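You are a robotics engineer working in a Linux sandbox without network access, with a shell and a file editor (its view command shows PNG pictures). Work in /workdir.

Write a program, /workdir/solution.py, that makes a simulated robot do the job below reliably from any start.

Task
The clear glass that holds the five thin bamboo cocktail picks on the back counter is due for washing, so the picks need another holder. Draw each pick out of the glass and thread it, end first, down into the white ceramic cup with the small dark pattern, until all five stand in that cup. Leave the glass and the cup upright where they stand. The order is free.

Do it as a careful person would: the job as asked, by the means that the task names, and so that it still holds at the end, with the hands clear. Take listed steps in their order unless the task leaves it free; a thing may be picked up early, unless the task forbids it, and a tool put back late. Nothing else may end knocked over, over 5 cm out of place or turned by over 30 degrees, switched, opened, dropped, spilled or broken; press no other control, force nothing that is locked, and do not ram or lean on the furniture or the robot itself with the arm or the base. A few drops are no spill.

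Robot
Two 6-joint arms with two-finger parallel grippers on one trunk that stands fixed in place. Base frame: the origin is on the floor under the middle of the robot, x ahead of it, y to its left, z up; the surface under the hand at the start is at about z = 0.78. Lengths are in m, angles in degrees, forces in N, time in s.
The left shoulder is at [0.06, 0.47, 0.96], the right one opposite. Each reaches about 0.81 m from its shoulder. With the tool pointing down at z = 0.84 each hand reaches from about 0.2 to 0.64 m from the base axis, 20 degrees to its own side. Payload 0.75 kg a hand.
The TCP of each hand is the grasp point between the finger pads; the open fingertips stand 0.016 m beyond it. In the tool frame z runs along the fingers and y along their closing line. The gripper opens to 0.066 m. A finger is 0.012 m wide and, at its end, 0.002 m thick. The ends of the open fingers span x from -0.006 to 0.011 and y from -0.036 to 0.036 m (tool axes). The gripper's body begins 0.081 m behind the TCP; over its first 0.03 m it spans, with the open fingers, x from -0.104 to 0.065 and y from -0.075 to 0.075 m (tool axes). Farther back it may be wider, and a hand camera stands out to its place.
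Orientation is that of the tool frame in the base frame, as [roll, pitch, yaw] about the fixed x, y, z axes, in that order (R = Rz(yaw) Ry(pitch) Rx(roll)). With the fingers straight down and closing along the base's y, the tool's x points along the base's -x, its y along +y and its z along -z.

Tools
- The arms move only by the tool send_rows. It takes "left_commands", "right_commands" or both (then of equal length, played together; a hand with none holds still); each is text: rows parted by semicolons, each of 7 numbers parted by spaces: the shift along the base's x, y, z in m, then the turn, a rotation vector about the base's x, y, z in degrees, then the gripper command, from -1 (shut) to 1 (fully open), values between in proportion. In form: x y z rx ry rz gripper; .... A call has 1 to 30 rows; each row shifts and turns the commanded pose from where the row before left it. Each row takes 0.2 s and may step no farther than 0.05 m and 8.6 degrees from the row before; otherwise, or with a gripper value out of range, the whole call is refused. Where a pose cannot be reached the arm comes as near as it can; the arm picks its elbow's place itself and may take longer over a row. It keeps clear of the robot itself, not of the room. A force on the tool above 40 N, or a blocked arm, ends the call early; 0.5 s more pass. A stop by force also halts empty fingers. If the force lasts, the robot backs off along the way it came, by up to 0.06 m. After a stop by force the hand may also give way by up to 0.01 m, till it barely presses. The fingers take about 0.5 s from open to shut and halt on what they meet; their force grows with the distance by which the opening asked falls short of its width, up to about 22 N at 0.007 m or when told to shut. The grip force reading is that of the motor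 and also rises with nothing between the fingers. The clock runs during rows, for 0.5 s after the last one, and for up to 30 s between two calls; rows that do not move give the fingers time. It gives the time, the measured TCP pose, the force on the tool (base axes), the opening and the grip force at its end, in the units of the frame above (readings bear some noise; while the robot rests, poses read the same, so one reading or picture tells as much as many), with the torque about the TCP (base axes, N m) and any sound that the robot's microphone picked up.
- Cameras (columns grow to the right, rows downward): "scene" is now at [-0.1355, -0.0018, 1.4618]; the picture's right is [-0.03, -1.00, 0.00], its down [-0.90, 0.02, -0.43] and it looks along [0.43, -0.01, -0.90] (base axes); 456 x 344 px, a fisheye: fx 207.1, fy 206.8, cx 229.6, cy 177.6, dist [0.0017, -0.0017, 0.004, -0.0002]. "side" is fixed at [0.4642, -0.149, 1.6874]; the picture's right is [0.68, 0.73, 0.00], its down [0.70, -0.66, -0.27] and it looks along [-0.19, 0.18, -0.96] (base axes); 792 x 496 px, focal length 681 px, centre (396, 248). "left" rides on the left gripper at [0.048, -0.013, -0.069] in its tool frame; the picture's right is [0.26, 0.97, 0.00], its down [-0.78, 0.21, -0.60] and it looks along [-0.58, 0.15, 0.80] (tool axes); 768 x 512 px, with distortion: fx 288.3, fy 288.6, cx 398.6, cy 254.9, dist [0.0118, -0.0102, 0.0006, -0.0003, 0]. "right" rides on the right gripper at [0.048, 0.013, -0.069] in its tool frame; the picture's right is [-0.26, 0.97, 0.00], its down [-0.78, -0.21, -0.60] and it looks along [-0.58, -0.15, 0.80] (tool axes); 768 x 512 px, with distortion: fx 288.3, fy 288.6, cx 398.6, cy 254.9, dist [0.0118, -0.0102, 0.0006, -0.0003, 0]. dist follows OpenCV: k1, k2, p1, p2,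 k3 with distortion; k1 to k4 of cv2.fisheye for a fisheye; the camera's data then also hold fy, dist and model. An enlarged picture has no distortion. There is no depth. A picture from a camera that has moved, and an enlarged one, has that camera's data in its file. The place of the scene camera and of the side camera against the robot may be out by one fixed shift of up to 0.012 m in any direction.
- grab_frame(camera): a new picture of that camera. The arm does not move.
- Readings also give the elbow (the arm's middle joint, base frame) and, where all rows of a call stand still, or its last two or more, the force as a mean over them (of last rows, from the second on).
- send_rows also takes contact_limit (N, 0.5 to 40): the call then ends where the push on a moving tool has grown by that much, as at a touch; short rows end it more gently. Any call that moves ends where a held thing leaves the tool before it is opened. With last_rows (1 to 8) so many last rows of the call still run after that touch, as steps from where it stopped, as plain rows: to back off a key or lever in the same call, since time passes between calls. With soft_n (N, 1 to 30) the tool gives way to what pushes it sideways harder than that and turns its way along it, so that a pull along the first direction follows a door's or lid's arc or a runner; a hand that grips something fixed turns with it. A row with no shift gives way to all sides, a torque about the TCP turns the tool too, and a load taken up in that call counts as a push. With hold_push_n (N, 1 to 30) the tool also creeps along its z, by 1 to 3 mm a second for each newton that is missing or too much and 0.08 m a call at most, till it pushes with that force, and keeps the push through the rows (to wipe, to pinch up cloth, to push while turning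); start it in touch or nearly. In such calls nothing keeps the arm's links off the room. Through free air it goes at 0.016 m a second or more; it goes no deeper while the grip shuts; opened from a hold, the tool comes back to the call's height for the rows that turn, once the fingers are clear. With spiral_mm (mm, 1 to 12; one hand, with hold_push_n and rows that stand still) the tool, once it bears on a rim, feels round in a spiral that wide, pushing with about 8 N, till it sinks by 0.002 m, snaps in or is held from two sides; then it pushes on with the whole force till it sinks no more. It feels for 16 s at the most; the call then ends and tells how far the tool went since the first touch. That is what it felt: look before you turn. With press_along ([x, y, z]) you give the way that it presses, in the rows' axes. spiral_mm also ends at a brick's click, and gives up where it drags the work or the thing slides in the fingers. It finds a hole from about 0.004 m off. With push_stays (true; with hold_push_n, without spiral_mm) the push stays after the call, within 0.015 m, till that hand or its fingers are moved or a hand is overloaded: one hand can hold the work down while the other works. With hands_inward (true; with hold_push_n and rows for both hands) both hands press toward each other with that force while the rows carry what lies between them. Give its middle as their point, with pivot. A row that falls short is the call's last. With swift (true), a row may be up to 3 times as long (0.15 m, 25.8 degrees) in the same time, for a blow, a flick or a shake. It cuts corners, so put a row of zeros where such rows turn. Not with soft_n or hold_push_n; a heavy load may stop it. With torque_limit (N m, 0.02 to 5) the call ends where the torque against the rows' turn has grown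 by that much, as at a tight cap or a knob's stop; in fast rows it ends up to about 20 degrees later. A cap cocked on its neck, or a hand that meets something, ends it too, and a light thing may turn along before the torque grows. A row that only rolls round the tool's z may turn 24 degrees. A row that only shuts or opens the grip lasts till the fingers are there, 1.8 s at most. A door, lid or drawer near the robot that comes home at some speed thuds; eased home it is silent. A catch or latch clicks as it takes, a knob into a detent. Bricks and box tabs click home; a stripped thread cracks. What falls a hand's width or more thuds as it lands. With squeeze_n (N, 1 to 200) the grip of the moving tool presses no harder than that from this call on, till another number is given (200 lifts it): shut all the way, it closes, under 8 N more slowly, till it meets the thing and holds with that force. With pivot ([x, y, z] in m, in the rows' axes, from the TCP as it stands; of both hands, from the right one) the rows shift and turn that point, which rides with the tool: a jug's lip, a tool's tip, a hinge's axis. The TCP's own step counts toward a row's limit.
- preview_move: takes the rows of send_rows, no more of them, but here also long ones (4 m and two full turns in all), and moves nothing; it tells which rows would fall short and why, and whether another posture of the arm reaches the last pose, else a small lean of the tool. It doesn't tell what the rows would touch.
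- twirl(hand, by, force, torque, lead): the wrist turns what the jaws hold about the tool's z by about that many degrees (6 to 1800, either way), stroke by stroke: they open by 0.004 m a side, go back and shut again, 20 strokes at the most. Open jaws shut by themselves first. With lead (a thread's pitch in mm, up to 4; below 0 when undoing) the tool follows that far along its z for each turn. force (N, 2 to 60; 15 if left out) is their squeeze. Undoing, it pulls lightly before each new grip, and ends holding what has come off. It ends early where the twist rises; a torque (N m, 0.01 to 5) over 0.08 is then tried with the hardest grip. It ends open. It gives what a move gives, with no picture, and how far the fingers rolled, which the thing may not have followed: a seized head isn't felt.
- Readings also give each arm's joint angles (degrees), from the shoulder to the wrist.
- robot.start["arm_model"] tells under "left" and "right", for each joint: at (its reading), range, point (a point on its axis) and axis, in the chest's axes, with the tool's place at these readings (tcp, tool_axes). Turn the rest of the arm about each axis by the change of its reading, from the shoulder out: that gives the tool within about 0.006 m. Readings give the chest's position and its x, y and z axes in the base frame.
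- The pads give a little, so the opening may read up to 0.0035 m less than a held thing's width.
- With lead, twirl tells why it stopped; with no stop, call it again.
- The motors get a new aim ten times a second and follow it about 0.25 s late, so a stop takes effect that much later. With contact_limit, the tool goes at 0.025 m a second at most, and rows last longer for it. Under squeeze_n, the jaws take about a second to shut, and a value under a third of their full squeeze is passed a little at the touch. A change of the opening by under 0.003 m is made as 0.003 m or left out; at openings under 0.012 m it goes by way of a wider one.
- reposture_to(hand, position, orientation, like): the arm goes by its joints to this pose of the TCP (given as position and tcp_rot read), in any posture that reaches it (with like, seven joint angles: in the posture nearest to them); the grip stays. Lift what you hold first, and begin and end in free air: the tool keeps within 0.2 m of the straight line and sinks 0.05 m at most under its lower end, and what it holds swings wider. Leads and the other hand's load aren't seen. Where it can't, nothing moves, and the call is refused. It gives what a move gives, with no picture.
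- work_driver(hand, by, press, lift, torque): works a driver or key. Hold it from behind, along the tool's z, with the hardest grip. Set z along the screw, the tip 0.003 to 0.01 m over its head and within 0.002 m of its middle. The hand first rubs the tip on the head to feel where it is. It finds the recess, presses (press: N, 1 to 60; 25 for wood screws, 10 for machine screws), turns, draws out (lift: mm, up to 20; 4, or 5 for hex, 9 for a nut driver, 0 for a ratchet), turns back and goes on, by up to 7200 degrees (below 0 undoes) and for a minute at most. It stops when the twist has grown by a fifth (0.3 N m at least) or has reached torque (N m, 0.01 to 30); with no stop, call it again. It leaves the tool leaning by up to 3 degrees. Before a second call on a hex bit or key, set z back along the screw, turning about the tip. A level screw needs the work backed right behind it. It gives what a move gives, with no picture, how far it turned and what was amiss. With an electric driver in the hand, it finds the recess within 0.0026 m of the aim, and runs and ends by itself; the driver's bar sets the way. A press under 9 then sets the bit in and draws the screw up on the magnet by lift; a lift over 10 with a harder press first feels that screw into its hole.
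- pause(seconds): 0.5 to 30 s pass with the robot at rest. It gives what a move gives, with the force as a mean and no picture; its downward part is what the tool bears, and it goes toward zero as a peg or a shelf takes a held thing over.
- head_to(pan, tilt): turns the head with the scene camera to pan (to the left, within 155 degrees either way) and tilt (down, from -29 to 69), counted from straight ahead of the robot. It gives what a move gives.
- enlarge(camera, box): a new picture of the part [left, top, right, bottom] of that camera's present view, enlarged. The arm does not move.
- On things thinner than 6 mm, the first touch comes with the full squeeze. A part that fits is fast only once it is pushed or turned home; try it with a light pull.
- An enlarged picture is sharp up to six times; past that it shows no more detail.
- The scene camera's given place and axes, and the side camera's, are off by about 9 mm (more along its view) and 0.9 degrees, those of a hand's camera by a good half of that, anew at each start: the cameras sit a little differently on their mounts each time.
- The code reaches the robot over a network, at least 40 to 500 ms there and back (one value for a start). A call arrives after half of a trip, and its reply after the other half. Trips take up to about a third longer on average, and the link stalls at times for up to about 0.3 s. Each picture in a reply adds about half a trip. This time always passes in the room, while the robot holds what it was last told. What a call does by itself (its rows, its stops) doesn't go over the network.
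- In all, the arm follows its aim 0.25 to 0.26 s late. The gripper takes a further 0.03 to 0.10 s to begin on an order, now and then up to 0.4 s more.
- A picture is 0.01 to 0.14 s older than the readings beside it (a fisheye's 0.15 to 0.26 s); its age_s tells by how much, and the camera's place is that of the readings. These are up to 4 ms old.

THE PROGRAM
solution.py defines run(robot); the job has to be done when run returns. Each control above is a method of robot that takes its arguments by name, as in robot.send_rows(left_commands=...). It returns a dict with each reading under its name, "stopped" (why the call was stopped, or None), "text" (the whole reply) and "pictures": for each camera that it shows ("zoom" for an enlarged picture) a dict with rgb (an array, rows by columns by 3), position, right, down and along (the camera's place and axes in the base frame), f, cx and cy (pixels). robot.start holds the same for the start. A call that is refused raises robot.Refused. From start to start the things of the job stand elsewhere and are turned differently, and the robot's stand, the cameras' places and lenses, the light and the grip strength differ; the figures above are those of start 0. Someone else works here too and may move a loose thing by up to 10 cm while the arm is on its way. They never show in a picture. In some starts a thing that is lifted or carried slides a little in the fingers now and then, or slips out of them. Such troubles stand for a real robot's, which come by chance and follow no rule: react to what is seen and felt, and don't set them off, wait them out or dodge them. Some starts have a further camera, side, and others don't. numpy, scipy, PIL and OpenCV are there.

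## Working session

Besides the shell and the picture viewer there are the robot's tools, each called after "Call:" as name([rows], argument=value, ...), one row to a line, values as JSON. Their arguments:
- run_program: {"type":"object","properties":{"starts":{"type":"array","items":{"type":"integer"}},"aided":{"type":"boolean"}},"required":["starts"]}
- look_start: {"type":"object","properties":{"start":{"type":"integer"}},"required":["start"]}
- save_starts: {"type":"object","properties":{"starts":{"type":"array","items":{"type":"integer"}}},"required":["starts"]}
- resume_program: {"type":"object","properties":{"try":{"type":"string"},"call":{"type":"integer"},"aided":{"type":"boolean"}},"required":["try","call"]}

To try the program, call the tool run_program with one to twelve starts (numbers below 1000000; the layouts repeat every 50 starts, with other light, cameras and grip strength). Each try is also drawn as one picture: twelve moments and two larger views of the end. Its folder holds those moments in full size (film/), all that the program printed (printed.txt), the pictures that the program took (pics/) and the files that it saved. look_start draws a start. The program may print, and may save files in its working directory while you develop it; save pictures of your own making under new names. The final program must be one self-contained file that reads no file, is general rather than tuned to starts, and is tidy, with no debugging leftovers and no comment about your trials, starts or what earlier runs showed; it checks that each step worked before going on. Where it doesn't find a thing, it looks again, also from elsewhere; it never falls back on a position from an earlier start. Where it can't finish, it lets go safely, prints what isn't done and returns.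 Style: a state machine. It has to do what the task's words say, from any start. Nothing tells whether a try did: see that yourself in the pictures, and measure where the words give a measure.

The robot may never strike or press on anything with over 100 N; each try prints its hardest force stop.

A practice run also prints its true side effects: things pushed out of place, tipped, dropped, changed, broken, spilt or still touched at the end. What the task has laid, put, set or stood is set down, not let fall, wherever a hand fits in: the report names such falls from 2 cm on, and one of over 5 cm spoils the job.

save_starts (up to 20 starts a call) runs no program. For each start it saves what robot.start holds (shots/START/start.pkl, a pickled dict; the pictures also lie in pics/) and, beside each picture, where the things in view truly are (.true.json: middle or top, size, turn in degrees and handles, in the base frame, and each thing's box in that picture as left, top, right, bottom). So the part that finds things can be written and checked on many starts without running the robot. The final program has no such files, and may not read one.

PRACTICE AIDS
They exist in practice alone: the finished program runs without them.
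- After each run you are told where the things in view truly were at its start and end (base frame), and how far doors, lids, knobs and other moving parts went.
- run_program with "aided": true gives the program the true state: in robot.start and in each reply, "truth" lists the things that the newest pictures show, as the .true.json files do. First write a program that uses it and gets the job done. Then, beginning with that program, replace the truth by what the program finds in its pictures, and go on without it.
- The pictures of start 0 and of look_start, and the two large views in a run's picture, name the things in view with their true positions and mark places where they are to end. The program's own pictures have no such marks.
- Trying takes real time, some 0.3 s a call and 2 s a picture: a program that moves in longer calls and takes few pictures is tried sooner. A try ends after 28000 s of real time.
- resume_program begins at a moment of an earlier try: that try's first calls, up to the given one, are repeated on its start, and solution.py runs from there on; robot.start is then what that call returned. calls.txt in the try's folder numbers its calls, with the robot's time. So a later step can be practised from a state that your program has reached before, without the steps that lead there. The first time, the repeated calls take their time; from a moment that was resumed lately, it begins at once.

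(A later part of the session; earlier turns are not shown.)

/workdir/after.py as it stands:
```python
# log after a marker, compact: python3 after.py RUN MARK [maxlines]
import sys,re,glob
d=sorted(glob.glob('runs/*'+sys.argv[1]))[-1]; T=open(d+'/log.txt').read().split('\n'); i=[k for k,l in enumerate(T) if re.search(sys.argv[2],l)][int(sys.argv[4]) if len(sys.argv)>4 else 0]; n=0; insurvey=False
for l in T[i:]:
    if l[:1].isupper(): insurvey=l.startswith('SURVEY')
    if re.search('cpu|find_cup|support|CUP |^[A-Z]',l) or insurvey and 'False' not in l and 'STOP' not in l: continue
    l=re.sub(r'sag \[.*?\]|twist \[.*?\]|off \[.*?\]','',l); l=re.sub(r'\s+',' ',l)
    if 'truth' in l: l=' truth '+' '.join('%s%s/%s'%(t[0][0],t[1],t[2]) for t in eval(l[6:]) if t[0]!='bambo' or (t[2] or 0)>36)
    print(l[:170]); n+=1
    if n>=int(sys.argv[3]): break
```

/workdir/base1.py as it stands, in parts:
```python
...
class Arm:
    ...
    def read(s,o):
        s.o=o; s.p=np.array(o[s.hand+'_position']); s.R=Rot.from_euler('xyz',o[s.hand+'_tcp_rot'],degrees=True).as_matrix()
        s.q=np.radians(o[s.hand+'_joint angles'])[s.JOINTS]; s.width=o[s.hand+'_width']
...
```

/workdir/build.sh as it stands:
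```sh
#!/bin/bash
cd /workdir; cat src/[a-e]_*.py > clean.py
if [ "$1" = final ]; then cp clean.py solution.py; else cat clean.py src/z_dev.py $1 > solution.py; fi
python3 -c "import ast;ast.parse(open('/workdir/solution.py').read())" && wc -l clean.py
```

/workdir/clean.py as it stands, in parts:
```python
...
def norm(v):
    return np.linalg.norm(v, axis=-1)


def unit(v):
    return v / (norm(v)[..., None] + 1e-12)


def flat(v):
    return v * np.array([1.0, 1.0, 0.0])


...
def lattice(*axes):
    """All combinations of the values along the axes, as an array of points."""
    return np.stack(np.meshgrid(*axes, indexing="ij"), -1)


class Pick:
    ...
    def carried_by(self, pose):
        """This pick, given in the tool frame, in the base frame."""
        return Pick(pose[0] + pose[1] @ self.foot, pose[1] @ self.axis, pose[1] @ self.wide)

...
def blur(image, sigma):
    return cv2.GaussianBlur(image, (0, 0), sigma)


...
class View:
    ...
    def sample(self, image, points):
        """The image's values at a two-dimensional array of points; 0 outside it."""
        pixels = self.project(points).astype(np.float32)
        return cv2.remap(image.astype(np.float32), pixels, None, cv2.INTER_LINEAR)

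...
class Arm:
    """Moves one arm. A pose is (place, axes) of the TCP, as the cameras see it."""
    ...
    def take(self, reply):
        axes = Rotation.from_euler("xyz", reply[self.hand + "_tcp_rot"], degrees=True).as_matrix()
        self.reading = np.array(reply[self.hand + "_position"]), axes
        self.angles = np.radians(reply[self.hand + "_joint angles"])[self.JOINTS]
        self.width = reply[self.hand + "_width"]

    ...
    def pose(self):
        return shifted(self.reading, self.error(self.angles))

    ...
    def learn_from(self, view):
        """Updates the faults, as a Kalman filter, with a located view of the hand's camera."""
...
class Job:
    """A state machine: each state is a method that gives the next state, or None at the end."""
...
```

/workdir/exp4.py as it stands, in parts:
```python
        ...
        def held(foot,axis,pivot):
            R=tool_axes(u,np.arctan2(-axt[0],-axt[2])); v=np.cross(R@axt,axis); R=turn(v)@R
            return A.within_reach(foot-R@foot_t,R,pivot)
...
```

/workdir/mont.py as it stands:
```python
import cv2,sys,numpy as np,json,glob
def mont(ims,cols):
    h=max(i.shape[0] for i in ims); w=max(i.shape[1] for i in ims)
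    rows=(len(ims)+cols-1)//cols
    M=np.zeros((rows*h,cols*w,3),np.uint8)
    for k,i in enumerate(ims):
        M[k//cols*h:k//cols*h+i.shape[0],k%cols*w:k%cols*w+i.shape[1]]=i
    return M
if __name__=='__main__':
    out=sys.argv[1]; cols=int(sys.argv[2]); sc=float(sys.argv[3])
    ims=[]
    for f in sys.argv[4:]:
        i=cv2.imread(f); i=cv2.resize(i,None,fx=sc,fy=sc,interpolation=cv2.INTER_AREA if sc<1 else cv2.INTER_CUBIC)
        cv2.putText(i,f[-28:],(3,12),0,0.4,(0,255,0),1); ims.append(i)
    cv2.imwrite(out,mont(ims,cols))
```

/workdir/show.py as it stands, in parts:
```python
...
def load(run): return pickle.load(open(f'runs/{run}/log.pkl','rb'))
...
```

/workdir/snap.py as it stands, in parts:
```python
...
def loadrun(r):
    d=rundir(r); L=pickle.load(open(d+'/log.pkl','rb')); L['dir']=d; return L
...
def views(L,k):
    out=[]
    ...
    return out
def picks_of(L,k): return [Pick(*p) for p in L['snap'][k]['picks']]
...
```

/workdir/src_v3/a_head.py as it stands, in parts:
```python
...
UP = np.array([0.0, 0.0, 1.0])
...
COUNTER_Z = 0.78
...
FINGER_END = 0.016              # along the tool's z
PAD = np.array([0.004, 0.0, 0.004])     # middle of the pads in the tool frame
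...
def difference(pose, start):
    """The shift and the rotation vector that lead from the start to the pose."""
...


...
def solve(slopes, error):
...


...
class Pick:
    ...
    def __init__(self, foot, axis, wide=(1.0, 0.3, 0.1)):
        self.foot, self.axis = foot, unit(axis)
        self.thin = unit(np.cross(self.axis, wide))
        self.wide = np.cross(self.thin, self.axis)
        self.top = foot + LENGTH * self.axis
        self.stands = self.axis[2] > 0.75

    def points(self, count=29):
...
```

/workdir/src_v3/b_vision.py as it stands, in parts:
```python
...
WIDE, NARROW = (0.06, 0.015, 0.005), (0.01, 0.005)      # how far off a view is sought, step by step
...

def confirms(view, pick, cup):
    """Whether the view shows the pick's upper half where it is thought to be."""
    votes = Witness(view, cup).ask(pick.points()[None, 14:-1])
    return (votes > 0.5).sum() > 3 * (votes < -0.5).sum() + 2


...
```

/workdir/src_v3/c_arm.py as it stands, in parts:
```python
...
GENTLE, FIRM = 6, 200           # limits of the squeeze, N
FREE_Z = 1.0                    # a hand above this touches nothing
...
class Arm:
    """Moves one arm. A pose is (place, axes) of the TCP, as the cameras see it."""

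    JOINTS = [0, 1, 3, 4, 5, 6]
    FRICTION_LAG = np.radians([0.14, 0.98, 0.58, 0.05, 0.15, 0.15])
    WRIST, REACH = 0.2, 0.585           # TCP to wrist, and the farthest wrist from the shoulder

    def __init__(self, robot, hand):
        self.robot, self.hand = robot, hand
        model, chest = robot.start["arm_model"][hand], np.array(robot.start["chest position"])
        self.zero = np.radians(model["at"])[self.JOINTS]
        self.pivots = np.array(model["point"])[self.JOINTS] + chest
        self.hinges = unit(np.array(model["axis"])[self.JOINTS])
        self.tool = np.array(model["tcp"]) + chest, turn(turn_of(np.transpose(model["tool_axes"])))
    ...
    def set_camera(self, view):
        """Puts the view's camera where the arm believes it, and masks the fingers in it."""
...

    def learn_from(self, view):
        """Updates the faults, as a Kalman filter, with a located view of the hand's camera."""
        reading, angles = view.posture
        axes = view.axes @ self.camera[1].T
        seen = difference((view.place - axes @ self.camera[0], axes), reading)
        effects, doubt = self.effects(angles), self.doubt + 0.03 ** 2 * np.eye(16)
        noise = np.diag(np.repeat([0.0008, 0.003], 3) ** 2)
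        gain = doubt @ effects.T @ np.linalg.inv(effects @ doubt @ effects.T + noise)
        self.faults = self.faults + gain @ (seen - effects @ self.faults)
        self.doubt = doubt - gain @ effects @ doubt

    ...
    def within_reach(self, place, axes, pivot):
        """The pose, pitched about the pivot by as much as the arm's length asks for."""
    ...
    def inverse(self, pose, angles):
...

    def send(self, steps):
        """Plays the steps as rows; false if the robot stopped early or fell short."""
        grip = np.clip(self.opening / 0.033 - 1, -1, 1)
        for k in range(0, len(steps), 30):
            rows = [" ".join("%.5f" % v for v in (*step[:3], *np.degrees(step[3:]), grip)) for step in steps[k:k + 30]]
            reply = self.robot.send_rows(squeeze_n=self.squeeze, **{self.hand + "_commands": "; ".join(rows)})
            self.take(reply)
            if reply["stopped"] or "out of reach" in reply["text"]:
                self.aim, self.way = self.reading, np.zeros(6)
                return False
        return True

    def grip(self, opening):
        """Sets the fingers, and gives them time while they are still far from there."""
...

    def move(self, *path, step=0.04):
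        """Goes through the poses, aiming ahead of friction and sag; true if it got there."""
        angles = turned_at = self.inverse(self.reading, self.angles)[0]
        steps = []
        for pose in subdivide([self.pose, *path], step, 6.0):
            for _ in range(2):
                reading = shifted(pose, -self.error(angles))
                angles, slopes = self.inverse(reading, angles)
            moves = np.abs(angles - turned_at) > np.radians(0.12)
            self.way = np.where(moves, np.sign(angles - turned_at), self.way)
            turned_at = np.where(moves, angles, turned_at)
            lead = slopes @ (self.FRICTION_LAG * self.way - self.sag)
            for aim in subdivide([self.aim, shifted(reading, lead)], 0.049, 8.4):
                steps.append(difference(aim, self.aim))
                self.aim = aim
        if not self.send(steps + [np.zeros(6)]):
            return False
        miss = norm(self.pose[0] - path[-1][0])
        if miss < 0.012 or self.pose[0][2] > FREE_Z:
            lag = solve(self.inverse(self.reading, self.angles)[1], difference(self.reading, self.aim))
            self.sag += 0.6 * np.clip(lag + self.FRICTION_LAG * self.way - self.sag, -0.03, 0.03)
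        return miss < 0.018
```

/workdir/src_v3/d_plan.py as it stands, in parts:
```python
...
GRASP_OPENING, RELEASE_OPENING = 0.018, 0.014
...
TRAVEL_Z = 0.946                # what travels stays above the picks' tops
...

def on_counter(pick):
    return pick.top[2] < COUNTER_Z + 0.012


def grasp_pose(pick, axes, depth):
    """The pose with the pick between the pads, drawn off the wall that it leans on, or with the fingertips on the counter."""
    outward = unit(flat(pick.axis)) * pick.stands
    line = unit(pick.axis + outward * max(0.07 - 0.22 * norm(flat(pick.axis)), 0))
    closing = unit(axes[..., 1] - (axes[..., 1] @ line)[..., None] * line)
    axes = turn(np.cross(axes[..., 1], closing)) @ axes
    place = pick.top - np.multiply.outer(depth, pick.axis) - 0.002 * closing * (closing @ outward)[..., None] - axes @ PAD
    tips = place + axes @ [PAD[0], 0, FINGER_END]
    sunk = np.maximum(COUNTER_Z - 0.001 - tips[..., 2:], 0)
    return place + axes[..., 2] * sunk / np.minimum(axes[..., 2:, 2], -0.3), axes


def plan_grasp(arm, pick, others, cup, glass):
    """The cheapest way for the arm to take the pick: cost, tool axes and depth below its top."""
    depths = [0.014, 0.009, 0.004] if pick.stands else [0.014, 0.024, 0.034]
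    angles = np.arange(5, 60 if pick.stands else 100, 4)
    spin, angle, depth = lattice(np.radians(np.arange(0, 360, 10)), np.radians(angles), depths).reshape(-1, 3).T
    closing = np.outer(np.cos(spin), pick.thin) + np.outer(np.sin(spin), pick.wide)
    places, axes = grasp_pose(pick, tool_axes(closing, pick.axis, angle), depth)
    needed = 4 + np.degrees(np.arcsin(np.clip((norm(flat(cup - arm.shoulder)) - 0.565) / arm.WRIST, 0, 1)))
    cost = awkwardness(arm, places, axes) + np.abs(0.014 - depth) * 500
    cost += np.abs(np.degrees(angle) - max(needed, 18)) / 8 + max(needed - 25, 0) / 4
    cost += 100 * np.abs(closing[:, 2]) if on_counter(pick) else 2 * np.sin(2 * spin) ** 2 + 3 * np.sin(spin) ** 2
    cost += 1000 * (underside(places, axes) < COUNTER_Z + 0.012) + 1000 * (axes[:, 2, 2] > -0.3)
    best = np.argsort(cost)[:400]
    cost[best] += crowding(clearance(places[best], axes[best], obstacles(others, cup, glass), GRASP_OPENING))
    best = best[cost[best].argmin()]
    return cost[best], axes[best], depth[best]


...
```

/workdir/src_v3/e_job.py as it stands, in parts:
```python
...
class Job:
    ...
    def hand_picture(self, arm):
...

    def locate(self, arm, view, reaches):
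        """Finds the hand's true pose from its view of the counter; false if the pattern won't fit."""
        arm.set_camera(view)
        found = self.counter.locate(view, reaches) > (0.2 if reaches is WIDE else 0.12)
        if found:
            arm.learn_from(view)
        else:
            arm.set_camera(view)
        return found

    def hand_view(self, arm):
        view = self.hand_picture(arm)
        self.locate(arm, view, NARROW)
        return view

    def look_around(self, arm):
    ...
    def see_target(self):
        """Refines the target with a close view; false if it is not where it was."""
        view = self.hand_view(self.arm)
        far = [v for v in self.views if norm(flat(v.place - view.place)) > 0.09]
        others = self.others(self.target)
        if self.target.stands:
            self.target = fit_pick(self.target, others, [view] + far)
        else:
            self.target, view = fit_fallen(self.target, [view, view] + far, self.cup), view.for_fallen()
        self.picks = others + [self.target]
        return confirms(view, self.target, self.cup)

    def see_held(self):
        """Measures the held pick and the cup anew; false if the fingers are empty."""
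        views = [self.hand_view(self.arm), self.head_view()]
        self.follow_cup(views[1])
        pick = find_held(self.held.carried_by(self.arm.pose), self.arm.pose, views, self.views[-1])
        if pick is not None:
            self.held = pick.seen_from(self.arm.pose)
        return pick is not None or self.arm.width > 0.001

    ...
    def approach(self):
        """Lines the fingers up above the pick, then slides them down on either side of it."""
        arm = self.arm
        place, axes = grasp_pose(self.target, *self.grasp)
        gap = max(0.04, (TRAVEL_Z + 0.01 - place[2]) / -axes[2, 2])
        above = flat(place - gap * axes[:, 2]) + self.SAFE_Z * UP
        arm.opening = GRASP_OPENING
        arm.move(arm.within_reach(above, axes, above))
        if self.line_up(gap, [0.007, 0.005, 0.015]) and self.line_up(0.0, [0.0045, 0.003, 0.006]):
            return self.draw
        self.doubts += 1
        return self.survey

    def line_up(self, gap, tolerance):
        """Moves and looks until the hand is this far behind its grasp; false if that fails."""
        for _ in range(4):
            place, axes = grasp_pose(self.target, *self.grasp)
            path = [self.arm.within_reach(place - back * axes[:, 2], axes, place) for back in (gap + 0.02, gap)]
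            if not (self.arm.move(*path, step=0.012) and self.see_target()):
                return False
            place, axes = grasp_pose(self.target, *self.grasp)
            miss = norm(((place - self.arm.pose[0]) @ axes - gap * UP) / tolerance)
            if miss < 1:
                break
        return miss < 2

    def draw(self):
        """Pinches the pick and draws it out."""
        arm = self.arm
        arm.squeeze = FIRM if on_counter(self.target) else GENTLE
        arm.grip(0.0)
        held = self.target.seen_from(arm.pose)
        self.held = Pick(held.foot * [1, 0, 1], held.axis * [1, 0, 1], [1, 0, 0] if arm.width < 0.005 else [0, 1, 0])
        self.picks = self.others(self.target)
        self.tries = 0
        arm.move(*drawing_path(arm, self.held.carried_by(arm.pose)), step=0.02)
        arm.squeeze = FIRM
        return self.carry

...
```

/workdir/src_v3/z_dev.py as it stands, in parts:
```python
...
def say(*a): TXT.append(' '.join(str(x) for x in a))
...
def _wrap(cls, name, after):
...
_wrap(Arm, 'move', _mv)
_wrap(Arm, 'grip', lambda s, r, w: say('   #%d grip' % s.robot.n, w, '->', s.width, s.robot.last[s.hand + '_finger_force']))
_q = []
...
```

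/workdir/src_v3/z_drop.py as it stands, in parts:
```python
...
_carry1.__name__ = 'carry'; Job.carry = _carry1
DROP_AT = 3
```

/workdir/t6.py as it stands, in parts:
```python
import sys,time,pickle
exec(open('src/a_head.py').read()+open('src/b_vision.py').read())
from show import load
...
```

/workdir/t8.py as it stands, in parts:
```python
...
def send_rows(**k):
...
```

View /workdir/v/a.png

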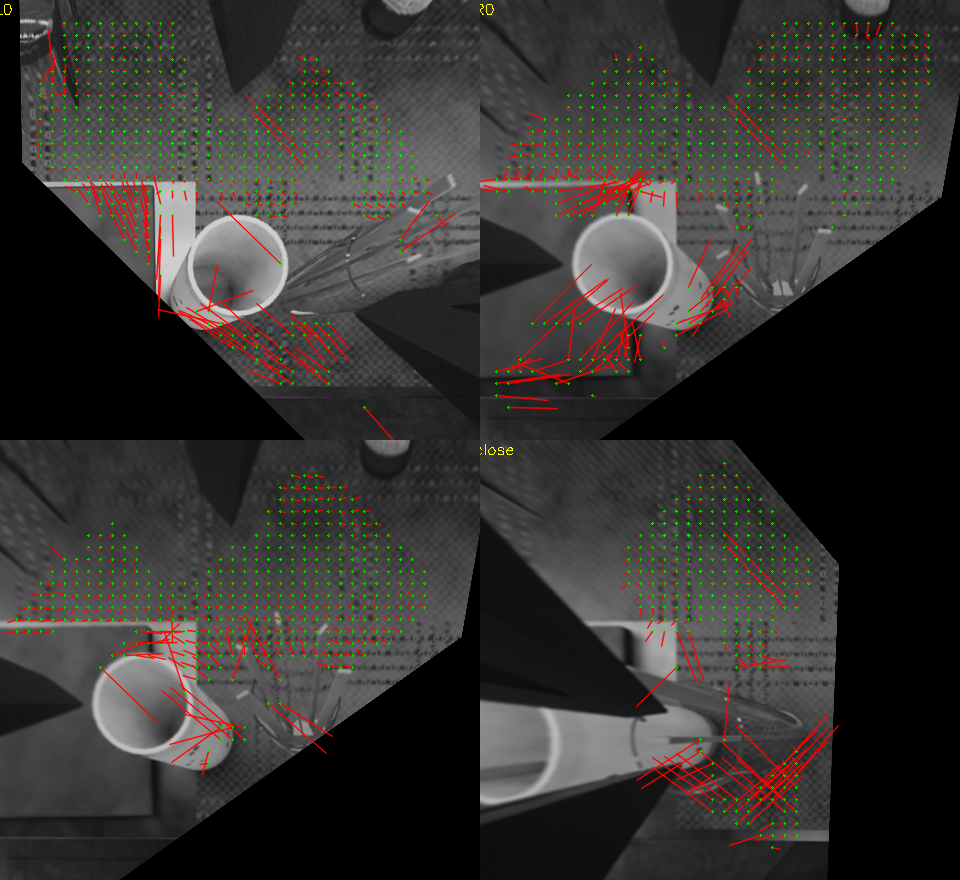

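```bash
cd /workdir && cat > t30.py <<'E'
# Kalman replay with other process noise for the stand's shift
import sys
from snap import *
class R: pass
res={}
for d in sorted(glob.glob('runs/01[16]_*')):
    L=pickle.load(open(d+'/log.pkl','rb')); txt=open(d+'/log.txt').read()
    import re
    mounts=[np.array(m.split(),float)/1000 for m in re.findall(r'mount \[(.*?)\]',txt)]
    if len(mounts)!=4: continue
    seq={}
    for s in L['snap']:
        for call,place,axes,_ in s['views']:
            n,kw,r=L['rec'][call-1]
            if n=='grab_frame' and call not in seq: seq[call]=(kw['camera'],place,axes,r,s['tag'])
    for q in (0.03,0.08,0.15,0.3):
        rb=R(); rb.start=L['start']; arms={h:Arm(rb,h) for h in('left','right')}
        arms['left'].camera=mounts[1],arms['left'].camera[1]; arms['right'].camera=mounts[3],arms['right'].camera[1]
        prev=None
        for i,call in enumerate(sorted(seq)):
            h,place,axes,r,tag=seq[call]; a=arms[h]; a.take(r); ax=axes@a.camera[1].T; seen=place-ax@a.camera[0]
            v=R(); v.place,v.axes,v.posture=place,axes,(a.reading,a.angles)
            pre=norm(seen-a.pose[0]); add=np.zeros(16); add[6:9]=q**2-0.03**2; a.doubt=a.doubt+np.diag(add); a.learn_from(v); post=norm(seen-a.pose[0])
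            key=tag+('2' if tag==prev=='target' else ''); prev=tag
            if i>3: res.setdefault((key,q),[]).append((pre*1000,post*1000))
for k in sorted(res):
    x=np.array(res[k]); print(k,len(x),'pre rms %.2f max %.1f | post rms %.2f max %.1f'%(np.sqrt((x[:,0]**2).mean()),x[:,0].max(),np.sqrt((x[:,1]**2).mean()),x[:,1].max()))
E
python3 t30.py
cat > t31.py <<'E'
# first close views: shift that lays the surveyed picks on wood
import sys
from snap import *
def align(view, picks):
    span = 0.0005 * np.arange(-14, 15)
    shifts = lattice(span, span, [0]).reshape(-1, 3)
    points = np.vstack([pick.points()[12:] for pick in picks])
    votes = blur(np.where(view.hidden, 0.5, view.wood > 0).astype(np.float32), 3) - 0.5
    score = view.sample(votes, points - shifts[:, None]).mean(1) - 15 * norm(shifts)
    return shifts[score.argmax()], score.max(), score[len(score)//2]
out=[]
for d in sorted(glob.glob('runs/01[156]_*')):
    run=d[5:]; L=loadrun(run)
    for k,s in enumerate(L['snap']):
        if s['tag']=='target' and L['snap'][k-1]['tag']=='survey':
            T=picks_of(L,k)[0]
            if not T.stands: continue
            P=[p for p in picks_of(L,k-1) if p.stands and norm(flat(p.foot-T.foot))<0.06]; v=views(L,k)[0]
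            sh,a,b=align(v,P); out.append(norm(sh)*1000)
            if norm(sh)>0.0024: print(run,k,len(P),sh[:2]*1000,'%.2f <- %.2f'%(a,b))
print(len(out),np.percentile(out,[50,75,90,99]))
E
python3 t31.py
```

```text
011_start14 1 5 [-2.5 -0.5] 0.28 <- 0.27
015_start18 23 5 [3. 1.] 0.06 <- -0.07
015_start26 1 5 [3.  0.5] 0.12 <- -0.03
015_start26 19 1 [3. 0.] 0.19 <- -0.22
151 [0.  0.5 1.1 3. ]Traceback (most recent call last):
  File "/workdir/t30.py", line 21, in <module>
    h,place,axes,r,tag=seq[call]; a=arms[h]; a.take(r); ax=axes@a.camera[1].T; seen=place-ax@a.camera[0]
                                             ~~~~~~^^^
  File "<string>", line 576, in take
KeyError: 'left_tcp_rot'
```

```bash
cd /workdir && python3 - <<'E'
s=open('t30.py').read()
s=s.replace("seq[call]=(kw['camera'],place,axes,r,s['tag'])","seq[call]=(kw['camera'],place,axes,[x[2] for x in L['rec'][:call] if x[0]=='send_rows'][-1],s['tag'])")
open('t30.py','w').write(s)
E
python3 t30.py
```

```text
('held', 0.03) 121 pre rms 2.66 max 9.3 | post rms 0.89 max 2.9
('held', 0.08) 121 pre rms 2.85 max 9.9 | post rms 0.61 max 2.1
('held', 0.15) 121 pre rms 3.04 max 10.3 | post rms 0.34 max 1.2
('held', 0.3) 121 pre rms 3.33 max 10.4 | post rms 0.13 max 0.4
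('survey', 0.03) 492 pre rms 1.22 max 6.4 | post rms 0.45 max 2.4
('survey', 0.08) 492 pre rms 1.35 max 6.5 | post rms 0.31 max 1.6
('survey', 0.15) 492 pre rms 1.51 max 6.4 | post rms 0.18 max 0.8
('survey', 0.3) 492 pre rms 1.78 max 6.2 | post rms 0.07 max 0.3
('target', 0.03) 118 pre rms 2.43 max 5.6 | post rms 0.78 max 2.5
('target', 0.08) 118 pre rms 2.48 max 6.1 | post rms 0.50 max 1.5
('target', 0.15) 118 pre rms 2.54 max 6.7 | post rms 0.26 max 0.8
('target', 0.3) 118 pre rms 2.74 max 7.3 | post rms 0.10 max 0.3
('target2', 0.03) 147 pre rms 1.09 max 3.3 | post rms 0.49 max 1.6
('target2', 0.08) 147 pre rms 0.93 max 2.5 | post rms 0.26 max 0.8
('target2', 0.15) 147 pre rms 0.83 max 2.2 | post rms 0.12 max 0.3
('target2', 0.3) 147 pre rms 0.80 max 2.3 | post rms 0.04 max 0.1
```

```bash
cd /workdir && python3 - <<'E'
def edit(p,*pairs):
    s=open(p).read()
    for a,b in pairs:
        assert s.count(a)==1,(p,a,s.count(a))
        s=s.replace(a,b)
    open(p,'w').write(s)
edit('src/a_head.py',
("        self.stands = self.axis[2] > 0.75\n","        self.stands, self.lies = self.axis[2] > 0.75, self.top[2] < COUNTER_Z + 0.02\n"))
edit('src/b_vision.py',
('''def confirms(view, pick, cup):''','''def align(view, picks):
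    """Shifts the view's camera by the few millimetres that lay the picks' upper parts onto wood."""
    span = 0.0005 * np.arange(-14, 15)
    shifts = lattice(span, span, [0]).reshape(-1, 3)
    points = np.vstack([pick.points()[12:] for pick in picks])
    votes = blur(np.where(view.hidden, 0.5, view.wood > 0).astype(np.float32), 3) - 0.5
    score = view.sample(votes, points - shifts[:, None]).mean(1) - 15 * norm(shifts)
    view.place = view.place + shifts[score.argmax()]


def confirms(view, pick, cup):'''))
edit('src/c_arm.py',
("    WRIST, REACH","    DRIFT = np.repeat([0.03, 0.15, 0.03], [6, 3, 7])    # of the faults, from one view to the next\n    WRIST, REACH"),
("self.doubt + 0.03 ** 2 * np.eye(16)","self.doubt + np.diag(self.DRIFT ** 2)"),
("def send(self, steps):","def send(self, steps, **options):"),
('''            reply = self.robot.send_rows(squeeze_n=self.squeeze, **{self.hand + "_commands": "; ".join(rows)})
''','''            reply = self.robot.send_rows(squeeze_n=self.squeeze, **options, **{self.hand + "_commands": "; ".join(rows)})
'''),
('''    def move(self, *path, step=0.04):
        """Goes through the poses, aiming ahead of friction and sag; true if it got there."""
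''','''    def touch_down(self):
        """Creeps along the fingers until their ends bear lightly on something."""
        self.send([np.zeros(6)] * 12, hold_push_n=2)
        self.aim = self.reading

    def move(self, *path, step=0.04):
        """Goes through the poses, aiming ahead of friction and sag; false if stopped or held up."""
'''),
('''        if not self.send(steps + [np.zeros(6)]):
            return False
        miss = norm(self.pose[0] - path[-1][0])
        if miss < 0.012 or self.pose[0][2] > FREE_Z:
            lag = solve(self.inverse(self.reading, self.angles)[1], difference(self.reading, self.aim))
            self.sag += 0.6 * np.clip(lag + self.FRICTION_LAG * self.way - self.sag, -0.03, 0.03)
        return miss < 0.018
''','''        if not self.send(steps + [np.zeros(6)]) or FREE_Z > self.pose[0][2] > path[-1][0][2] + 0.014:
            return False
        lag = solve(self.inverse(self.reading, self.angles)[1], difference(self.reading, self.aim))
        self.sag += 0.6 * np.clip(lag + self.FRICTION_LAG * self.way - self.sag, -0.03, 0.03)
        return True
'''))
edit('src/d_plan.py',
('''def on_counter(pick):
    return pick.top[2] < COUNTER_Z + 0.012


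''',''),
('''    """The pose with the pick between the pads, drawn off the wall that it leans on, or with the fingertips on the counter."""
''','''    """The pose with the pick between the pads, a little off the wall that it leans on, or between the fingertips if it lies."""
'''),
('''    place = pick.top - np.multiply.outer(depth, pick.axis) - 0.002 * closing * (closing @ outward)[..., None] - axes @ PAD
    tips = place + axes @ [PAD[0], 0, FINGER_END]
    sunk = np.maximum(COUNTER_Z - 0.001 - tips[..., 2:], 0)
    return place + axes[..., 2] * sunk / np.minimum(axes[..., 2:, 2], -0.3), axes
''','''    place = pick.top - np.multiply.outer(depth, pick.axis) - 0.002 * closing * (closing @ outward)[..., None]
    return place - axes @ ([PAD[0], 0, FINGER_END] if pick.lies else PAD), axes
'''),
("if on_counter(pick) else","if pick.lies else"),
("np.arange(5, 60 if pick.stands else 100, 4)","np.arange(5, 60 if pick.stands else 86, 4)"))
edit('src/e_job.py',
('''    def locate(self, arm, view, reaches):
        """Finds the hand's true pose from its view of the counter; false if the pattern won't fit."""
        arm.set_camera(view)
        found = self.counter.locate(view, reaches) > (0.2 if reaches is WIDE else 0.12)
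        if found:
            arm.learn_from(view)
        else:
            arm.set_camera(view)
        return found

    def hand_view(self, arm):
        view = self.hand_picture(arm)
        self.locate(arm, view, NARROW)
        return view
''','''    def locate(self, arm, view, reaches, landmarks=()):
        """Finds the hand's true pose from its view of the counter and of known picks; false if it won't fit."""
        arm.set_camera(view)
        if self.counter.locate(view, reaches) < (0.2 if reaches is WIDE else 0.12):
            arm.set_camera(view)
            return False
        if landmarks:
            align(view, landmarks)
        arm.learn_from(view)
        return True

    def hand_view(self, arm, landmarks=()):
        view = self.hand_picture(arm)
        self.locate(arm, view, NARROW, landmarks)
        return view
'''),
('''        view = self.hand_view(self.arm)
        far =''','''        view = self.hand_view(self.arm, [p for p in self.picks if p.stands and norm(p.foot - self.target.foot) < 0.06])
        far ='''),
('''        arm = self.arm
        place, axes = grasp_pose(self.target, *self.grasp)
        gap = max(0.04, (TRAVEL_Z + 0.01 - place[2]) / -axes[2, 2])
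        above = flat(place - gap * axes[:, 2]) + self.SAFE_Z * UP
        arm.opening = GRASP_OPENING
        arm.move(arm.within_reach(above, axes, above))
        if self.line_up(gap, [0.007, 0.005, 0.015]) and self.line_up(0.0, [0.0045, 0.003, 0.006]):
            return self.draw
''','''        arm = self.arm
        place, axes = grasp_pose(self.target, *self.grasp)
        gap = max(0.04, (TRAVEL_Z + 0.01 - place[2]) / -axes[2, 2])
        place, axes = self.behind_grasp(gap)
        above = flat(place) + self.SAFE_Z * UP
        arm.opening = GRASP_OPENING
        arm.move(arm.within_reach(above, axes, above))
        if self.line_up(gap, [0.007, 0.005, 0.015]) and self.line_up(0.02 * self.target.lies, [0.0045, 0.003, 0.006]):
            return self.draw
'''),
('''    def line_up(self, gap, tolerance):
        """Moves and looks until the hand is this far behind its grasp; false if that fails."""
        for _ in range(4):
            place, axes = grasp_pose(self.target, *self.grasp)
            path = [self.arm.within_reach(place - back * axes[:, 2], axes, place) for back in (gap + 0.02, gap)]
            if not (self.arm.move(*path, step=0.012) and self.see_target()):
                return False
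            place, axes = grasp_pose(self.target, *self.grasp)
            miss = norm(((place - self.arm.pose[0]) @ axes - gap * UP) / tolerance)
            if miss < 1:
                break
        return miss < 2

''',''),
('''    def see_held(self):''','''    def behind_grasp(self, gap):
        place, axes = grasp_pose(self.target, *self.grasp)
        return self.arm.within_reach(place - gap * axes[:, 2], axes, place)

    def line_up(self, gap, tolerance):
        """Moves and looks until the hand is this far behind its grasp; false if that fails."""
        for _ in range(4):
            if not (self.arm.move(self.behind_grasp(gap + 0.02), self.behind_grasp(gap), step=0.012) and self.see_target()):
                return False
            place, axes = self.behind_grasp(gap)
            miss = norm((place - self.arm.pose[0]) @ axes / tolerance)
            if miss < 1:
                break
        return miss < 2

    def see_held(self):'''),
('''        arm.squeeze = FIRM if on_counter(self.target) else GENTLE
        arm.grip(0.0)
''','''        if self.target.lies:
            arm.touch_down()
        arm.squeeze = FIRM if self.target.lies else GENTLE
        arm.grip(0.0)
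'''))
edit('src/z_dev.py',("_wrap(Arm, 'grip',","_wrap(Arm, 'touch_down', lambda s, r: say('   #%d touched' % s.robot.n, s.pose[0] * 1000, 'tip z', (s.pose[0] + s.pose[1] @ [0.004, 0, FINGER_END])[2] * 1000, s.robot.last[s.hand + '_wrist_force'], s.robot.last['text'][:120].split('left_pos')[0].replace('\\n', ' ')))\n_wrap(Arm, 'grip',"))
E
sed -i 's/^DROP_AT = 3/DROP_AT = 4/' src/z_drop.py; ./build.sh src/z_drop.py
```

```text
1145 clean.py
```

```bash
cd /workdir && cat > src/z_drop.py <<'E'
# deliberate drop of the first pick on its way, to practise the recovery; ends once it is placed
_carry0 = Job.carry; _dropped = []
def _carry1(s):
    if not _dropped:
        _dropped.append(1); arm = s.arm; rng = np.random.default_rng(int(abs(s.robot.start['left_position'][0] * 1e4 + s.cup[1] * 1e4)))
        place, axes = arm.pose; foot = s.held.carried_by(arm.pose).foot
        a, b = s.glass, s.cup; side = np.cross(UP, unit(b - a)); side *= np.sign(side[0])
        to = a + (b - a) * rng.uniform(0.4, 0.6) + side * rng.uniform(0.0, 0.05)
        p = place + flat(to - foot); arm.move(arm.within_reach(p, axes, flat(to) + TRAVEL_Z * UP)); arm.grip(0.03); arm.grip(0.0); say('  DROPPED at', to * 1000)
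    return _carry0(s)
_carry1.__name__ = 'carry'; Job.carry = _carry1
_plan0 = plan_grasp
def plan_grasp(arm, pick, *a):
    r = _plan0(arm, pick, *a)
    if _dropped and not pick.stands: say('   plan', arm.hand, 'cost %.0f' % r[0])
    return (999, *r[1:]) if _dropped and pick.stands else r
_choose0 = Job.choose
def _choose1(s): return s.finish if s.placed or s.doubts > 2 else _choose0(s)
_choose1.__name__ = 'choose'; Job.choose = _choose1
E
./build.sh src/z_drop.py
```

```text
1145 clean.py
```

Call:
run_program(starts=[14,23,24,26,51,55], aided=true)

```text
start 14: the program ran to its end; ended at 117 s after 62 calls; force stops 0; side effects: none; picture: runs/017_start14/film.png
truly, at the start (base frame, m): bamboo pick middle [0.399, -0.09, 0.858], turned 116.0 degrees; patterned cup middle [0.353, 0.01, 0.832], turned 177.0 degrees; bamboo pick middle [0.421, -0.09, 0.858], turned 65.0 degrees; bamboo pick middle [0.435, -0.107, 0.858], turned 13.0 degrees; bamboo pick middle [0.43, -0.129, 0.858], turned -38.0 degrees; bamboo pick middle [0.41, -0.139, 0.858], turned -90.0 degrees; water glass middle [0.41, -0.113, 0.833], turned -90.0 degrees; garnish jar middle [0.41, -0.318, 0.842], turned 60.0 degrees; garnish jar middle [0.42, -0.445, 0.837], turned 80.0 degrees; syrup squeeze bottle middle [0.55, -0.382, 0.897], turned -90.0 degrees; chopping board middle [0.42, 0.32, 0.786], turned -89.0 degrees; rocks glass middle [0.64, 0.205, 0.824], turned -90.0 degrees; rolled towel middle [0.41, 0.4, 0.814], turned -76.0 degrees
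truly, at the end (base frame, m): bamboo pick middle [0.463, -0.006, 0.783], turned 46.0 degrees; patterned cup middle [0.353, 0.01, 0.832], turned 177.0 degrees; bamboo pick middle [0.421, -0.09, 0.858], turned 65.0 degrees; bamboo pick middle [0.435, -0.106, 0.858], turned 13.0 degrees; bamboo pick middle [0.431, -0.127, 0.858], turned -39.0 degrees; bamboo pick middle [0.41, -0.139, 0.858], turned -90.0 degrees; garnish jar middle [0.41, -0.318, 0.842], turned 60.0 degrees; garnish jar middle [0.42, -0.445, 0.837], turned 80.0 degrees; rolled towel middle [0.41, 0.4, 0.814], turned -76.0 degrees; syrup squeeze bottle middle [0.55, -0.382, 0.897], turned -90.0 degrees; garnish jar middle [0.43, -0.524, 0.835], turned -90.0 degrees; chopping board middle [0.42, 0.32, 0.786], turned -89.0 degrees; garnish jar middle [0.422, -0.616, 0.83], turned 120.0 degrees; water glass middle [0.41, -0.113, 0.833], turned -90.0 degrees; garnish jar middle [0.61, -0.524, 0.88], turned 160.0 degrees; rocks glass middle [0.64, 0.295, 0.824], turned -90.0 degrees
All 5 picks stand in the cup.
t=116 calls 62 set rec cho app dra car sur rec cho sur rec cho sur rec cho fin

start 23: the program ran to its end; ended at 113 s after 64 calls; force stops 0; side effects: none; picture: runs/017_start23/film.png
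truly, at the start (base frame, m): bamboo pick middle [0.449, 0.01, 0.858], turned 116.0 degrees; patterned cup middle [0.5, 0.088, 0.832], turned -92.0 degrees; bamboo pick middle [0.471, 0.01, 0.858], turned 65.0 degrees; bamboo pick middle [0.485, -0.007, 0.858], turned 13.0 degrees; bamboo pick middle [0.48, -0.029, 0.858], turned -38.0 degrees; bamboo pick middle [0.46, -0.039, 0.858], turned -90.0 degrees; garnish jar middle [0.46, -0.218, 0.842], turned 60.0 degrees; water glass middle [0.46, -0.013, 0.833], turned -90.0 degrees; garnish jar middle [0.47, -0.345, 0.837], turned 80.0 degrees; syrup squeeze bottle middle [0.6, -0.282, 0.897], turned -90.0 degrees; garnish jar middle [0.48, -0.424, 0.835], turned -90.0 degrees; chopping board middle [0.47, 0.42, 0.786], turned -89.0 degrees
truly, at the end (base frame, m): bamboo pick middle [0.425, 0.095, 0.781], turned 34.0 degrees; patterned cup middle [0.5, 0.088, 0.832], turned -92.0 degrees; bamboo pick middle [0.471, 0.01, 0.858], turned 65.0 degrees; bamboo pick middle [0.485, -0.007, 0.858], turned 13.0 degrees; bamboo pick middle [0.48, -0.029, 0.858], turned -38.0 degrees; bamboo pick middle [0.46, -0.039, 0.858], turned -90.0 degrees; garnish jar middle [0.47, -0.345, 0.837], turned 80.0 degrees; garnish jar middle [0.48, -0.424, 0.835], turned -90.0 degrees; garnish jar middle [0.46, -0.218, 0.842], turned 60.0 degrees; rolled towel middle [0.46, 0.5, 0.814], turned -76.0 degrees; garnish jar middle [0.472, -0.516, 0.83], turned 120.0 degrees; chopping board middle [0.47, 0.42, 0.786], turned -89.0 degrees; syrup squeeze bottle middle [0.6, -0.282, 0.897], turned -90.0 degrees; garnish jar middle [0.66, -0.424, 0.88], turned 160.0 degrees; garnish jar middle [0.46, -0.634, 0.822], turned 140.0 degrees
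All 5 picks stand in the cup.
t=112 calls 64 set rec cho app dra car sur rec cho sur rec cho sur rec cho fin

start 24: the program ran to its end; ended at 111 s after 62 calls; force stops 0; side effects: none; picture: runs/017_start24/film.png
truly, at the start (base frame, m): bamboo pick middle [0.349, 0.01, 0.858], turned 116.0 degrees; patterned cup middle [0.264, 0.064, 0.832], turned -80.0 degrees; bamboo pick middle [0.371, 0.01, 0.858], turned 65.0 degrees; bamboo pick middle [0.385, -0.007, 0.858], turned 13.0 degrees; bamboo pick middle [0.38, -0.029, 0.858], turned -38.0 degrees; bamboo pick middle [0.36, -0.039, 0.858], turned -90.0 degrees; garnish jar middle [0.36, -0.218, 0.842], turned 60.0 degrees; water glass middle [0.36, -0.013, 0.833], turned -90.0 degrees; garnish jar middle [0.37, -0.345, 0.837], turned 80.0 degrees; syrup squeeze bottle middle [0.5, -0.282, 0.897], turned -90.0 degrees; garnish jar middle [0.38, -0.424, 0.835], turned -90.0 degrees
truly, at the end (base frame, m): bamboo pick middle [0.318, 0.116, 0.788], turned -150.0 degrees; patterned cup middle [0.264, 0.064, 0.832], turned -80.0 degrees; bamboo pick middle [0.371, 0.01, 0.858], turned 65.0 degrees; bamboo pick middle [0.385, -0.007, 0.858], turned 13.0 degrees; bamboo pick middle [0.38, -0.029, 0.858], turned -38.0 degrees; bamboo pick middle [0.36, -0.039, 0.858], turned -90.0 degrees; garnish jar middle [0.37, -0.345, 0.837], turned 80.0 degrees; garnish jar middle [0.38, -0.424, 0.835], turned -90.0 degrees; garnish jar middle [0.36, -0.218, 0.842], turned 60.0 degrees; syrup squeeze bottle middle [0.5, -0.282, 0.897], turned -90.0 degrees; rolled towel middle [0.36, 0.5, 0.814], turned -76.0 degrees; garnish jar middle [0.372, -0.516, 0.83], turned 120.0 degrees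; chopping board middle [0.37, 0.42, 0.786], turned -89.0 degrees; garnish jar middle [0.56, -0.424, 0.88], turned 160.0 degrees; rocks glass middle [0.59, 0.395, 0.824], turned -90.0 degrees; rocks glass middle [0.59, 0.305, 0.824], turned -90.0 degrees
All 5 picks stand in the cup.
t=110 calls 62 set rec cho app dra car sur rec cho sur rec cho sur rec cho fin

start 26: the program ran to its end; ended at 130 s after 62 calls; force stops 0; side effects: pick1 on the floor; picture: runs/017_start26/film.png
truly, at the start (base frame, m): bamboo pick middle [0.449, -0.09, 0.858], turned 116.0 degrees; patterned cup middle [0.412, -0.013, 0.832], turned 6.0 degrees; bamboo pick middle [0.471, -0.09, 0.858], turned 65.0 degrees; bamboo pick middle [0.485, -0.107, 0.858], turned 13.0 degrees; bamboo pick middle [0.48, -0.129, 0.858], turned -38.0 degrees; bamboo pick middle [0.46, -0.139, 0.858], turned -90.0 degrees; water glass middle [0.46, -0.113, 0.833], turned -90.0 degrees; garnish jar middle [0.46, -0.318, 0.842], turned 60.0 degrees; garnish jar middle [0.47, -0.445, 0.837], turned 80.0 degrees; syrup squeeze bottle middle [0.6, -0.382, 0.897], turned -90.0 degrees; chopping board middle [0.47, 0.32, 0.786], turned -89.0 degrees
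truly, at the end (base frame, m): bamboo pick middle [0.449, -0.09, 0.858], turned 116.0 degrees; patterned cup middle [0.412, -0.013, 0.832], turned 6.0 degrees; bamboo pick middle [0.471, -0.09, 0.858], turned 65.0 degrees; bamboo pick middle [0.485, -0.107, 0.858], turned 13.0 degrees; bamboo pick middle [0.48, -0.129, 0.858], turned -38.0 degrees; bamboo pick middle [0.026, -0.239, 0.001], turned -82.0 degrees; garnish jar middle [0.46, -0.318, 0.842], turned 60.0 degrees; garnish jar middle [0.47, -0.445, 0.837], turned 80.0 degrees; rolled towel middle [0.46, 0.4, 0.814], turned -76.0 degrees; chopping board middle [0.47, 0.32, 0.786], turned -89.0 degrees; garnish jar middle [0.48, -0.524, 0.835], turned -90.0 degrees; syrup squeeze bottle middle [0.6, -0.382, 0.897], turned -90.0 degrees; water glass middle [0.46, -0.113, 0.833], turned -90.0 degrees; garnish jar middle [0.472, -0.616, 0.83], turned 120.0 degrees
All 5 picks stand in the cup.
t=129 calls 62 set rec cho app dra car sur rec cho sur rec cho sur rec cho fin

start 51: the program ran to its end; ended at 81 s after 46 calls; force stops 0; side effects: none; picture: runs/017_start51/film.png
truly, at the start (base frame, m): bamboo pick middle [0.449, -0.04, 0.858], turned 116.0 degrees; patterned cup middle [0.406, 0.036, 0.832], turned -89.0 degrees; bamboo pick middle [0.471, -0.04, 0.858], turned 65.0 degrees; bamboo pick middle [0.485, -0.057, 0.858], turned 13.0 degrees; bamboo pick middle [0.48, -0.079, 0.858], turned -38.0 degrees; bamboo pick middle [0.46, -0.089, 0.858], turned -90.0 degrees; garnish jar middle [0.46, -0.268, 0.842], turned 60.0 degrees; water glass middle [0.46, -0.063, 0.833], turned -90.0 degrees; garnish jar middle [0.47, -0.395, 0.837], turned 80.0 degrees; syrup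 squeeze bottle middle [0.6, -0.332, 0.897], turned -90.0 degrees; garnish jar middle [0.48, -0.474, 0.835], turned -90.0 degrees
truly, at the end (base frame, m): bamboo pick middle [0.46, 0.089, 0.79], turned 4.0 degrees; patterned cup middle [0.406, 0.036, 0.832], turned -89.0 degrees; bamboo pick middle [0.471, -0.04, 0.858], turned 65.0 degrees; bamboo pick middle [0.485, -0.057, 0.858], turned 13.0 degrees; bamboo pick middle [0.48, -0.079, 0.858], turned -38.0 degrees; bamboo pick middle [0.46, -0.089, 0.858], turned -90.0 degrees; garnish jar middle [0.46, -0.268, 0.842], turned 60.0 degrees; garnish jar middle [0.47, -0.395, 0.837], turned 80.0 degrees; rolled towel middle [0.46, 0.45, 0.814], turned -76.0 degrees; garnish jar middle [0.48, -0.474, 0.835], turned -90.0 degrees; chopping board middle [0.47, 0.37, 0.786], turned -89.0 degrees; syrup squeeze bottle middle [0.6, -0.332, 0.897], turned -90.0 degrees; garnish jar middle [0.472, -0.566, 0.83], turned 120.0 degrees; water glass middle [0.46, -0.063, 0.833], turned -90.0 degrees; garnish jar middle [0.66, -0.474, 0.88], turned 160.0 degrees
All 5 picks stand in the cup.
t=81 calls 46 set rec * cho fin

start 55: the program ran to its end; ended at 153 s after 73 calls; force stops 0; side effects: none; picture: runs/017_start55/film.png
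truly, at the start (base frame, m): bamboo pick middle [0.349, -0.04, 0.858], turned 116.0 degrees; patterned cup middle [0.392, 0.046, 0.832], turned -81.0 degrees; bamboo pick middle [0.371, -0.04, 0.858], turned 65.0 degrees; bamboo pick middle [0.385, -0.057, 0.858], turned 13.0 degrees; bamboo pick middle [0.38, -0.079, 0.858], turned -38.0 degrees; bamboo pick middle [0.36, -0.089, 0.858], turned -90.0 degrees; garnish jar middle [0.36, -0.268, 0.842], turned 60.0 degrees; water glass middle [0.36, -0.063, 0.833], turned -90.0 degrees; syrup squeeze bottle middle [0.5, -0.332, 0.897], turned -90.0 degrees; garnish jar middle [0.37, -0.395, 0.837], turned 80.0 degrees; garnish jar middle [0.38, -0.474, 0.835], turned -90.0 degrees; chopping board middle [0.37, 0.37, 0.786], turned -89.0 degrees; rocks glass middle [0.59, 0.255, 0.824], turned -90.0 degrees; garnish jar middle [0.56, -0.474, 0.88], turned 160.0 degrees
truly, at the end (base frame, m): bamboo pick middle [0.341, -0.063, 0.855], turned 103.0 degrees; patterned cup middle [0.392, 0.046, 0.832], turned -81.0 degrees; bamboo pick middle [0.413, 0.067, 0.857], turned -45.0 degrees; bamboo pick middle [0.387, -0.053, 0.858], turned 28.0 degrees; bamboo pick middle [0.383, -0.06, 0.857], turned -32.0 degrees; bamboo pick middle [0.378, -0.058, 0.853], turned -129.0 degrees; garnish jar middle [0.37, -0.395, 0.837], turned 80.0 degrees; garnish jar middle [0.36, -0.268, 0.842], turned 60.0 degrees; garnish jar middle [0.38, -0.474, 0.835], turned -90.0 degrees; syrup squeeze bottle middle [0.5, -0.332, 0.897], turned -90.0 degrees; rolled towel middle [0.36, 0.45, 0.814], turned -76.0 degrees; chopping board middle [0.37, 0.37, 0.786], turned -89.0 degrees; garnish jar middle [0.372, -0.566, 0.83], turned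 120.0 degrees; garnish jar middle [0.56, -0.474, 0.88], turned 160.0 degrees; rocks glass middle [0.59, 0.345, 0.824], turned -90.0 degrees; rocks glass middle [0.59, 0.255, 0.824], turned -90.0 degrees
All 5 picks stand in the cup.
t=153 calls 73 set rec cho app dra car sur rec * cho fin
```

```bash
cd /workdir && python3 after.py 017_start51 DROPPED 16 | cut -c1-150; for s in 14 23 24 55; do echo "== $s"; python3 after.py 017_start$s DROPPED 40 | grep -v 'out top\|locate\|goal\|move True' | head -12| cut -c1-150; done; python3 snap.py 017_start51 3 3
```

```text
 DROPPED at [447.2 -20.7 885. ]
 goal top[426 -2 932] tilt 6 az -50 foot [ 9.6 -11.5] lean 15 clear 19.5
 #28 t53 left move True [0.419, 0.006, 1.077] lean 23 err [ 0.5 -0.4 6. ] [-0.7 -1. 0.5] w 0.0
 #29 locate left True [0.47] innov 2.7/0.3
 held [-5.9 -3.3 13.1] [4. 0.1 9.7] snap 4
 goal top[391 47 932] tilt 6 az 120 foot [-7.5 13. ] lean 23 clear 25.3
 #31 t58 left move True [0.393, 0.045, 0.949] lean 23 err [-3.5 2.3 3.2] [-0.1 -0.1 -0.5] w 0.0
 #32 t60 left move True [0.394, 0.044, 0.934] lean 23 err [-2.3 0.9 -1. ] [ 0.1 0.2 -0.5] w 0.0
 release top[389 48 931] tilt 6 az 118 foot [ -9.2 12.9 791.9]
 #34 grip 0.014 -> 0.0139 0.1
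 fallen (array([464. , 144.9, 781.1]), array([426.3, 58.8, 884.8]))
 cup [406.3 21.2 885. ] glass [468.5 -80.1 885. ] snap 5
 out top[479 -47 927] tilt 7 az 72
 out top[ 463 -114 927] tilt 7 az -101
 out top[498 -71 927] tilt 6 az 17
 out top[ 490 -100 928] tilt 4 az -53
== 14
 DROPPED at [423.9 -21.9 885. ]
 held None None snap 3
 release top[ 339 -5 1080] tilt 5 az -120 foot [ -9.3 -16.6 940.4]
 #29 grip 0.014 -> 0.0139 0.0
 fallen (array([525.2, -44.4, 781.5]), array([422.6, 50.8, 785.2]))
 cup [355. 22.5 885. ] glass [ 418.2 -107.5 885. ] snap 4
 truth b[463, -6, 783]/90 p[353, 10, 832]/0 w[410, -113, 833]/0
 plan left cost 83
 plan right cost 189
 plan left cost 1033
 plan right cost 143
 fallen (array([524.8, -46.2, 781.5]), array([423.3, 50.1, 785.8]))
== 23
 DROPPED at [510.2 39.2 885. ]
 held None None snap 4
 release top[ 491 112 1085] tilt 6 az 140 foot [-13.5 14.1 945.9]
 #31 grip 0.014 -> 0.014 0.1
 fallen (array([396.8, 151.2, 781.6]), array([475.7, 35.5, 781.5]))
 cup [516.3 87.5 885. ] glass [472.8 -17.7 885. ] snap 5
 truth b[425, 95, 781]/90 p[500, 88, 832]/0
 plan left cost 214
 plan right cost 219
 plan left cost 83
 plan right cost 1035
 fallen (array([476.8, 34.1, 781.5]), array([396.4, 148.7, 784.1]))
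== 24
 DROPPED at [327.7 31.2 885. ]
 held None None snap 3
 release top[ 294 25 1089] tilt 5 az -64 foot [ 12.9 -17.3 949.4]
 #29 grip 0.014 -> 0.0141 0.1
 fallen (array([366.5, 45. , 781.5]), array([299.5, 167.9, 785.1]))
 cup [275. 53.7 885. ] glass [372.1 -24.7 885. ] snap 4
 truth b[318, 116, 788]/85 p[264, 64, 832]/0
 plan left cost 83
 plan right cost 1031
 plan left cost 113
 plan right cost 200
 fallen None
== 55
 DROPPED at [413.1 1.7 885. ]
 held None None snap 5
 release top[ 413 74 1075] tilt 6 az 131 foot [ 3.9 11.4 935.5]
 #33 grip 0.014 -> 0.0141 0.2
 fallen (array([473.6, -61.9, 781.5]), array([358.3, 17.6, 781.5]))
 cup [418.8 51.2 885. ] glass [395.6 -68.5 885. ] snap 6
 truth p[392, 46, 832]/0 b[389, -24, 781]/90
 plan left cost 278
 plan right cost 43
 plan left cost 1042
 plan right cost 23
 chose right top[474 -62 782] tilt 90 az -35 depth 0.014 inhand 57 misalign 90 yaw 79 clear 1.6
```

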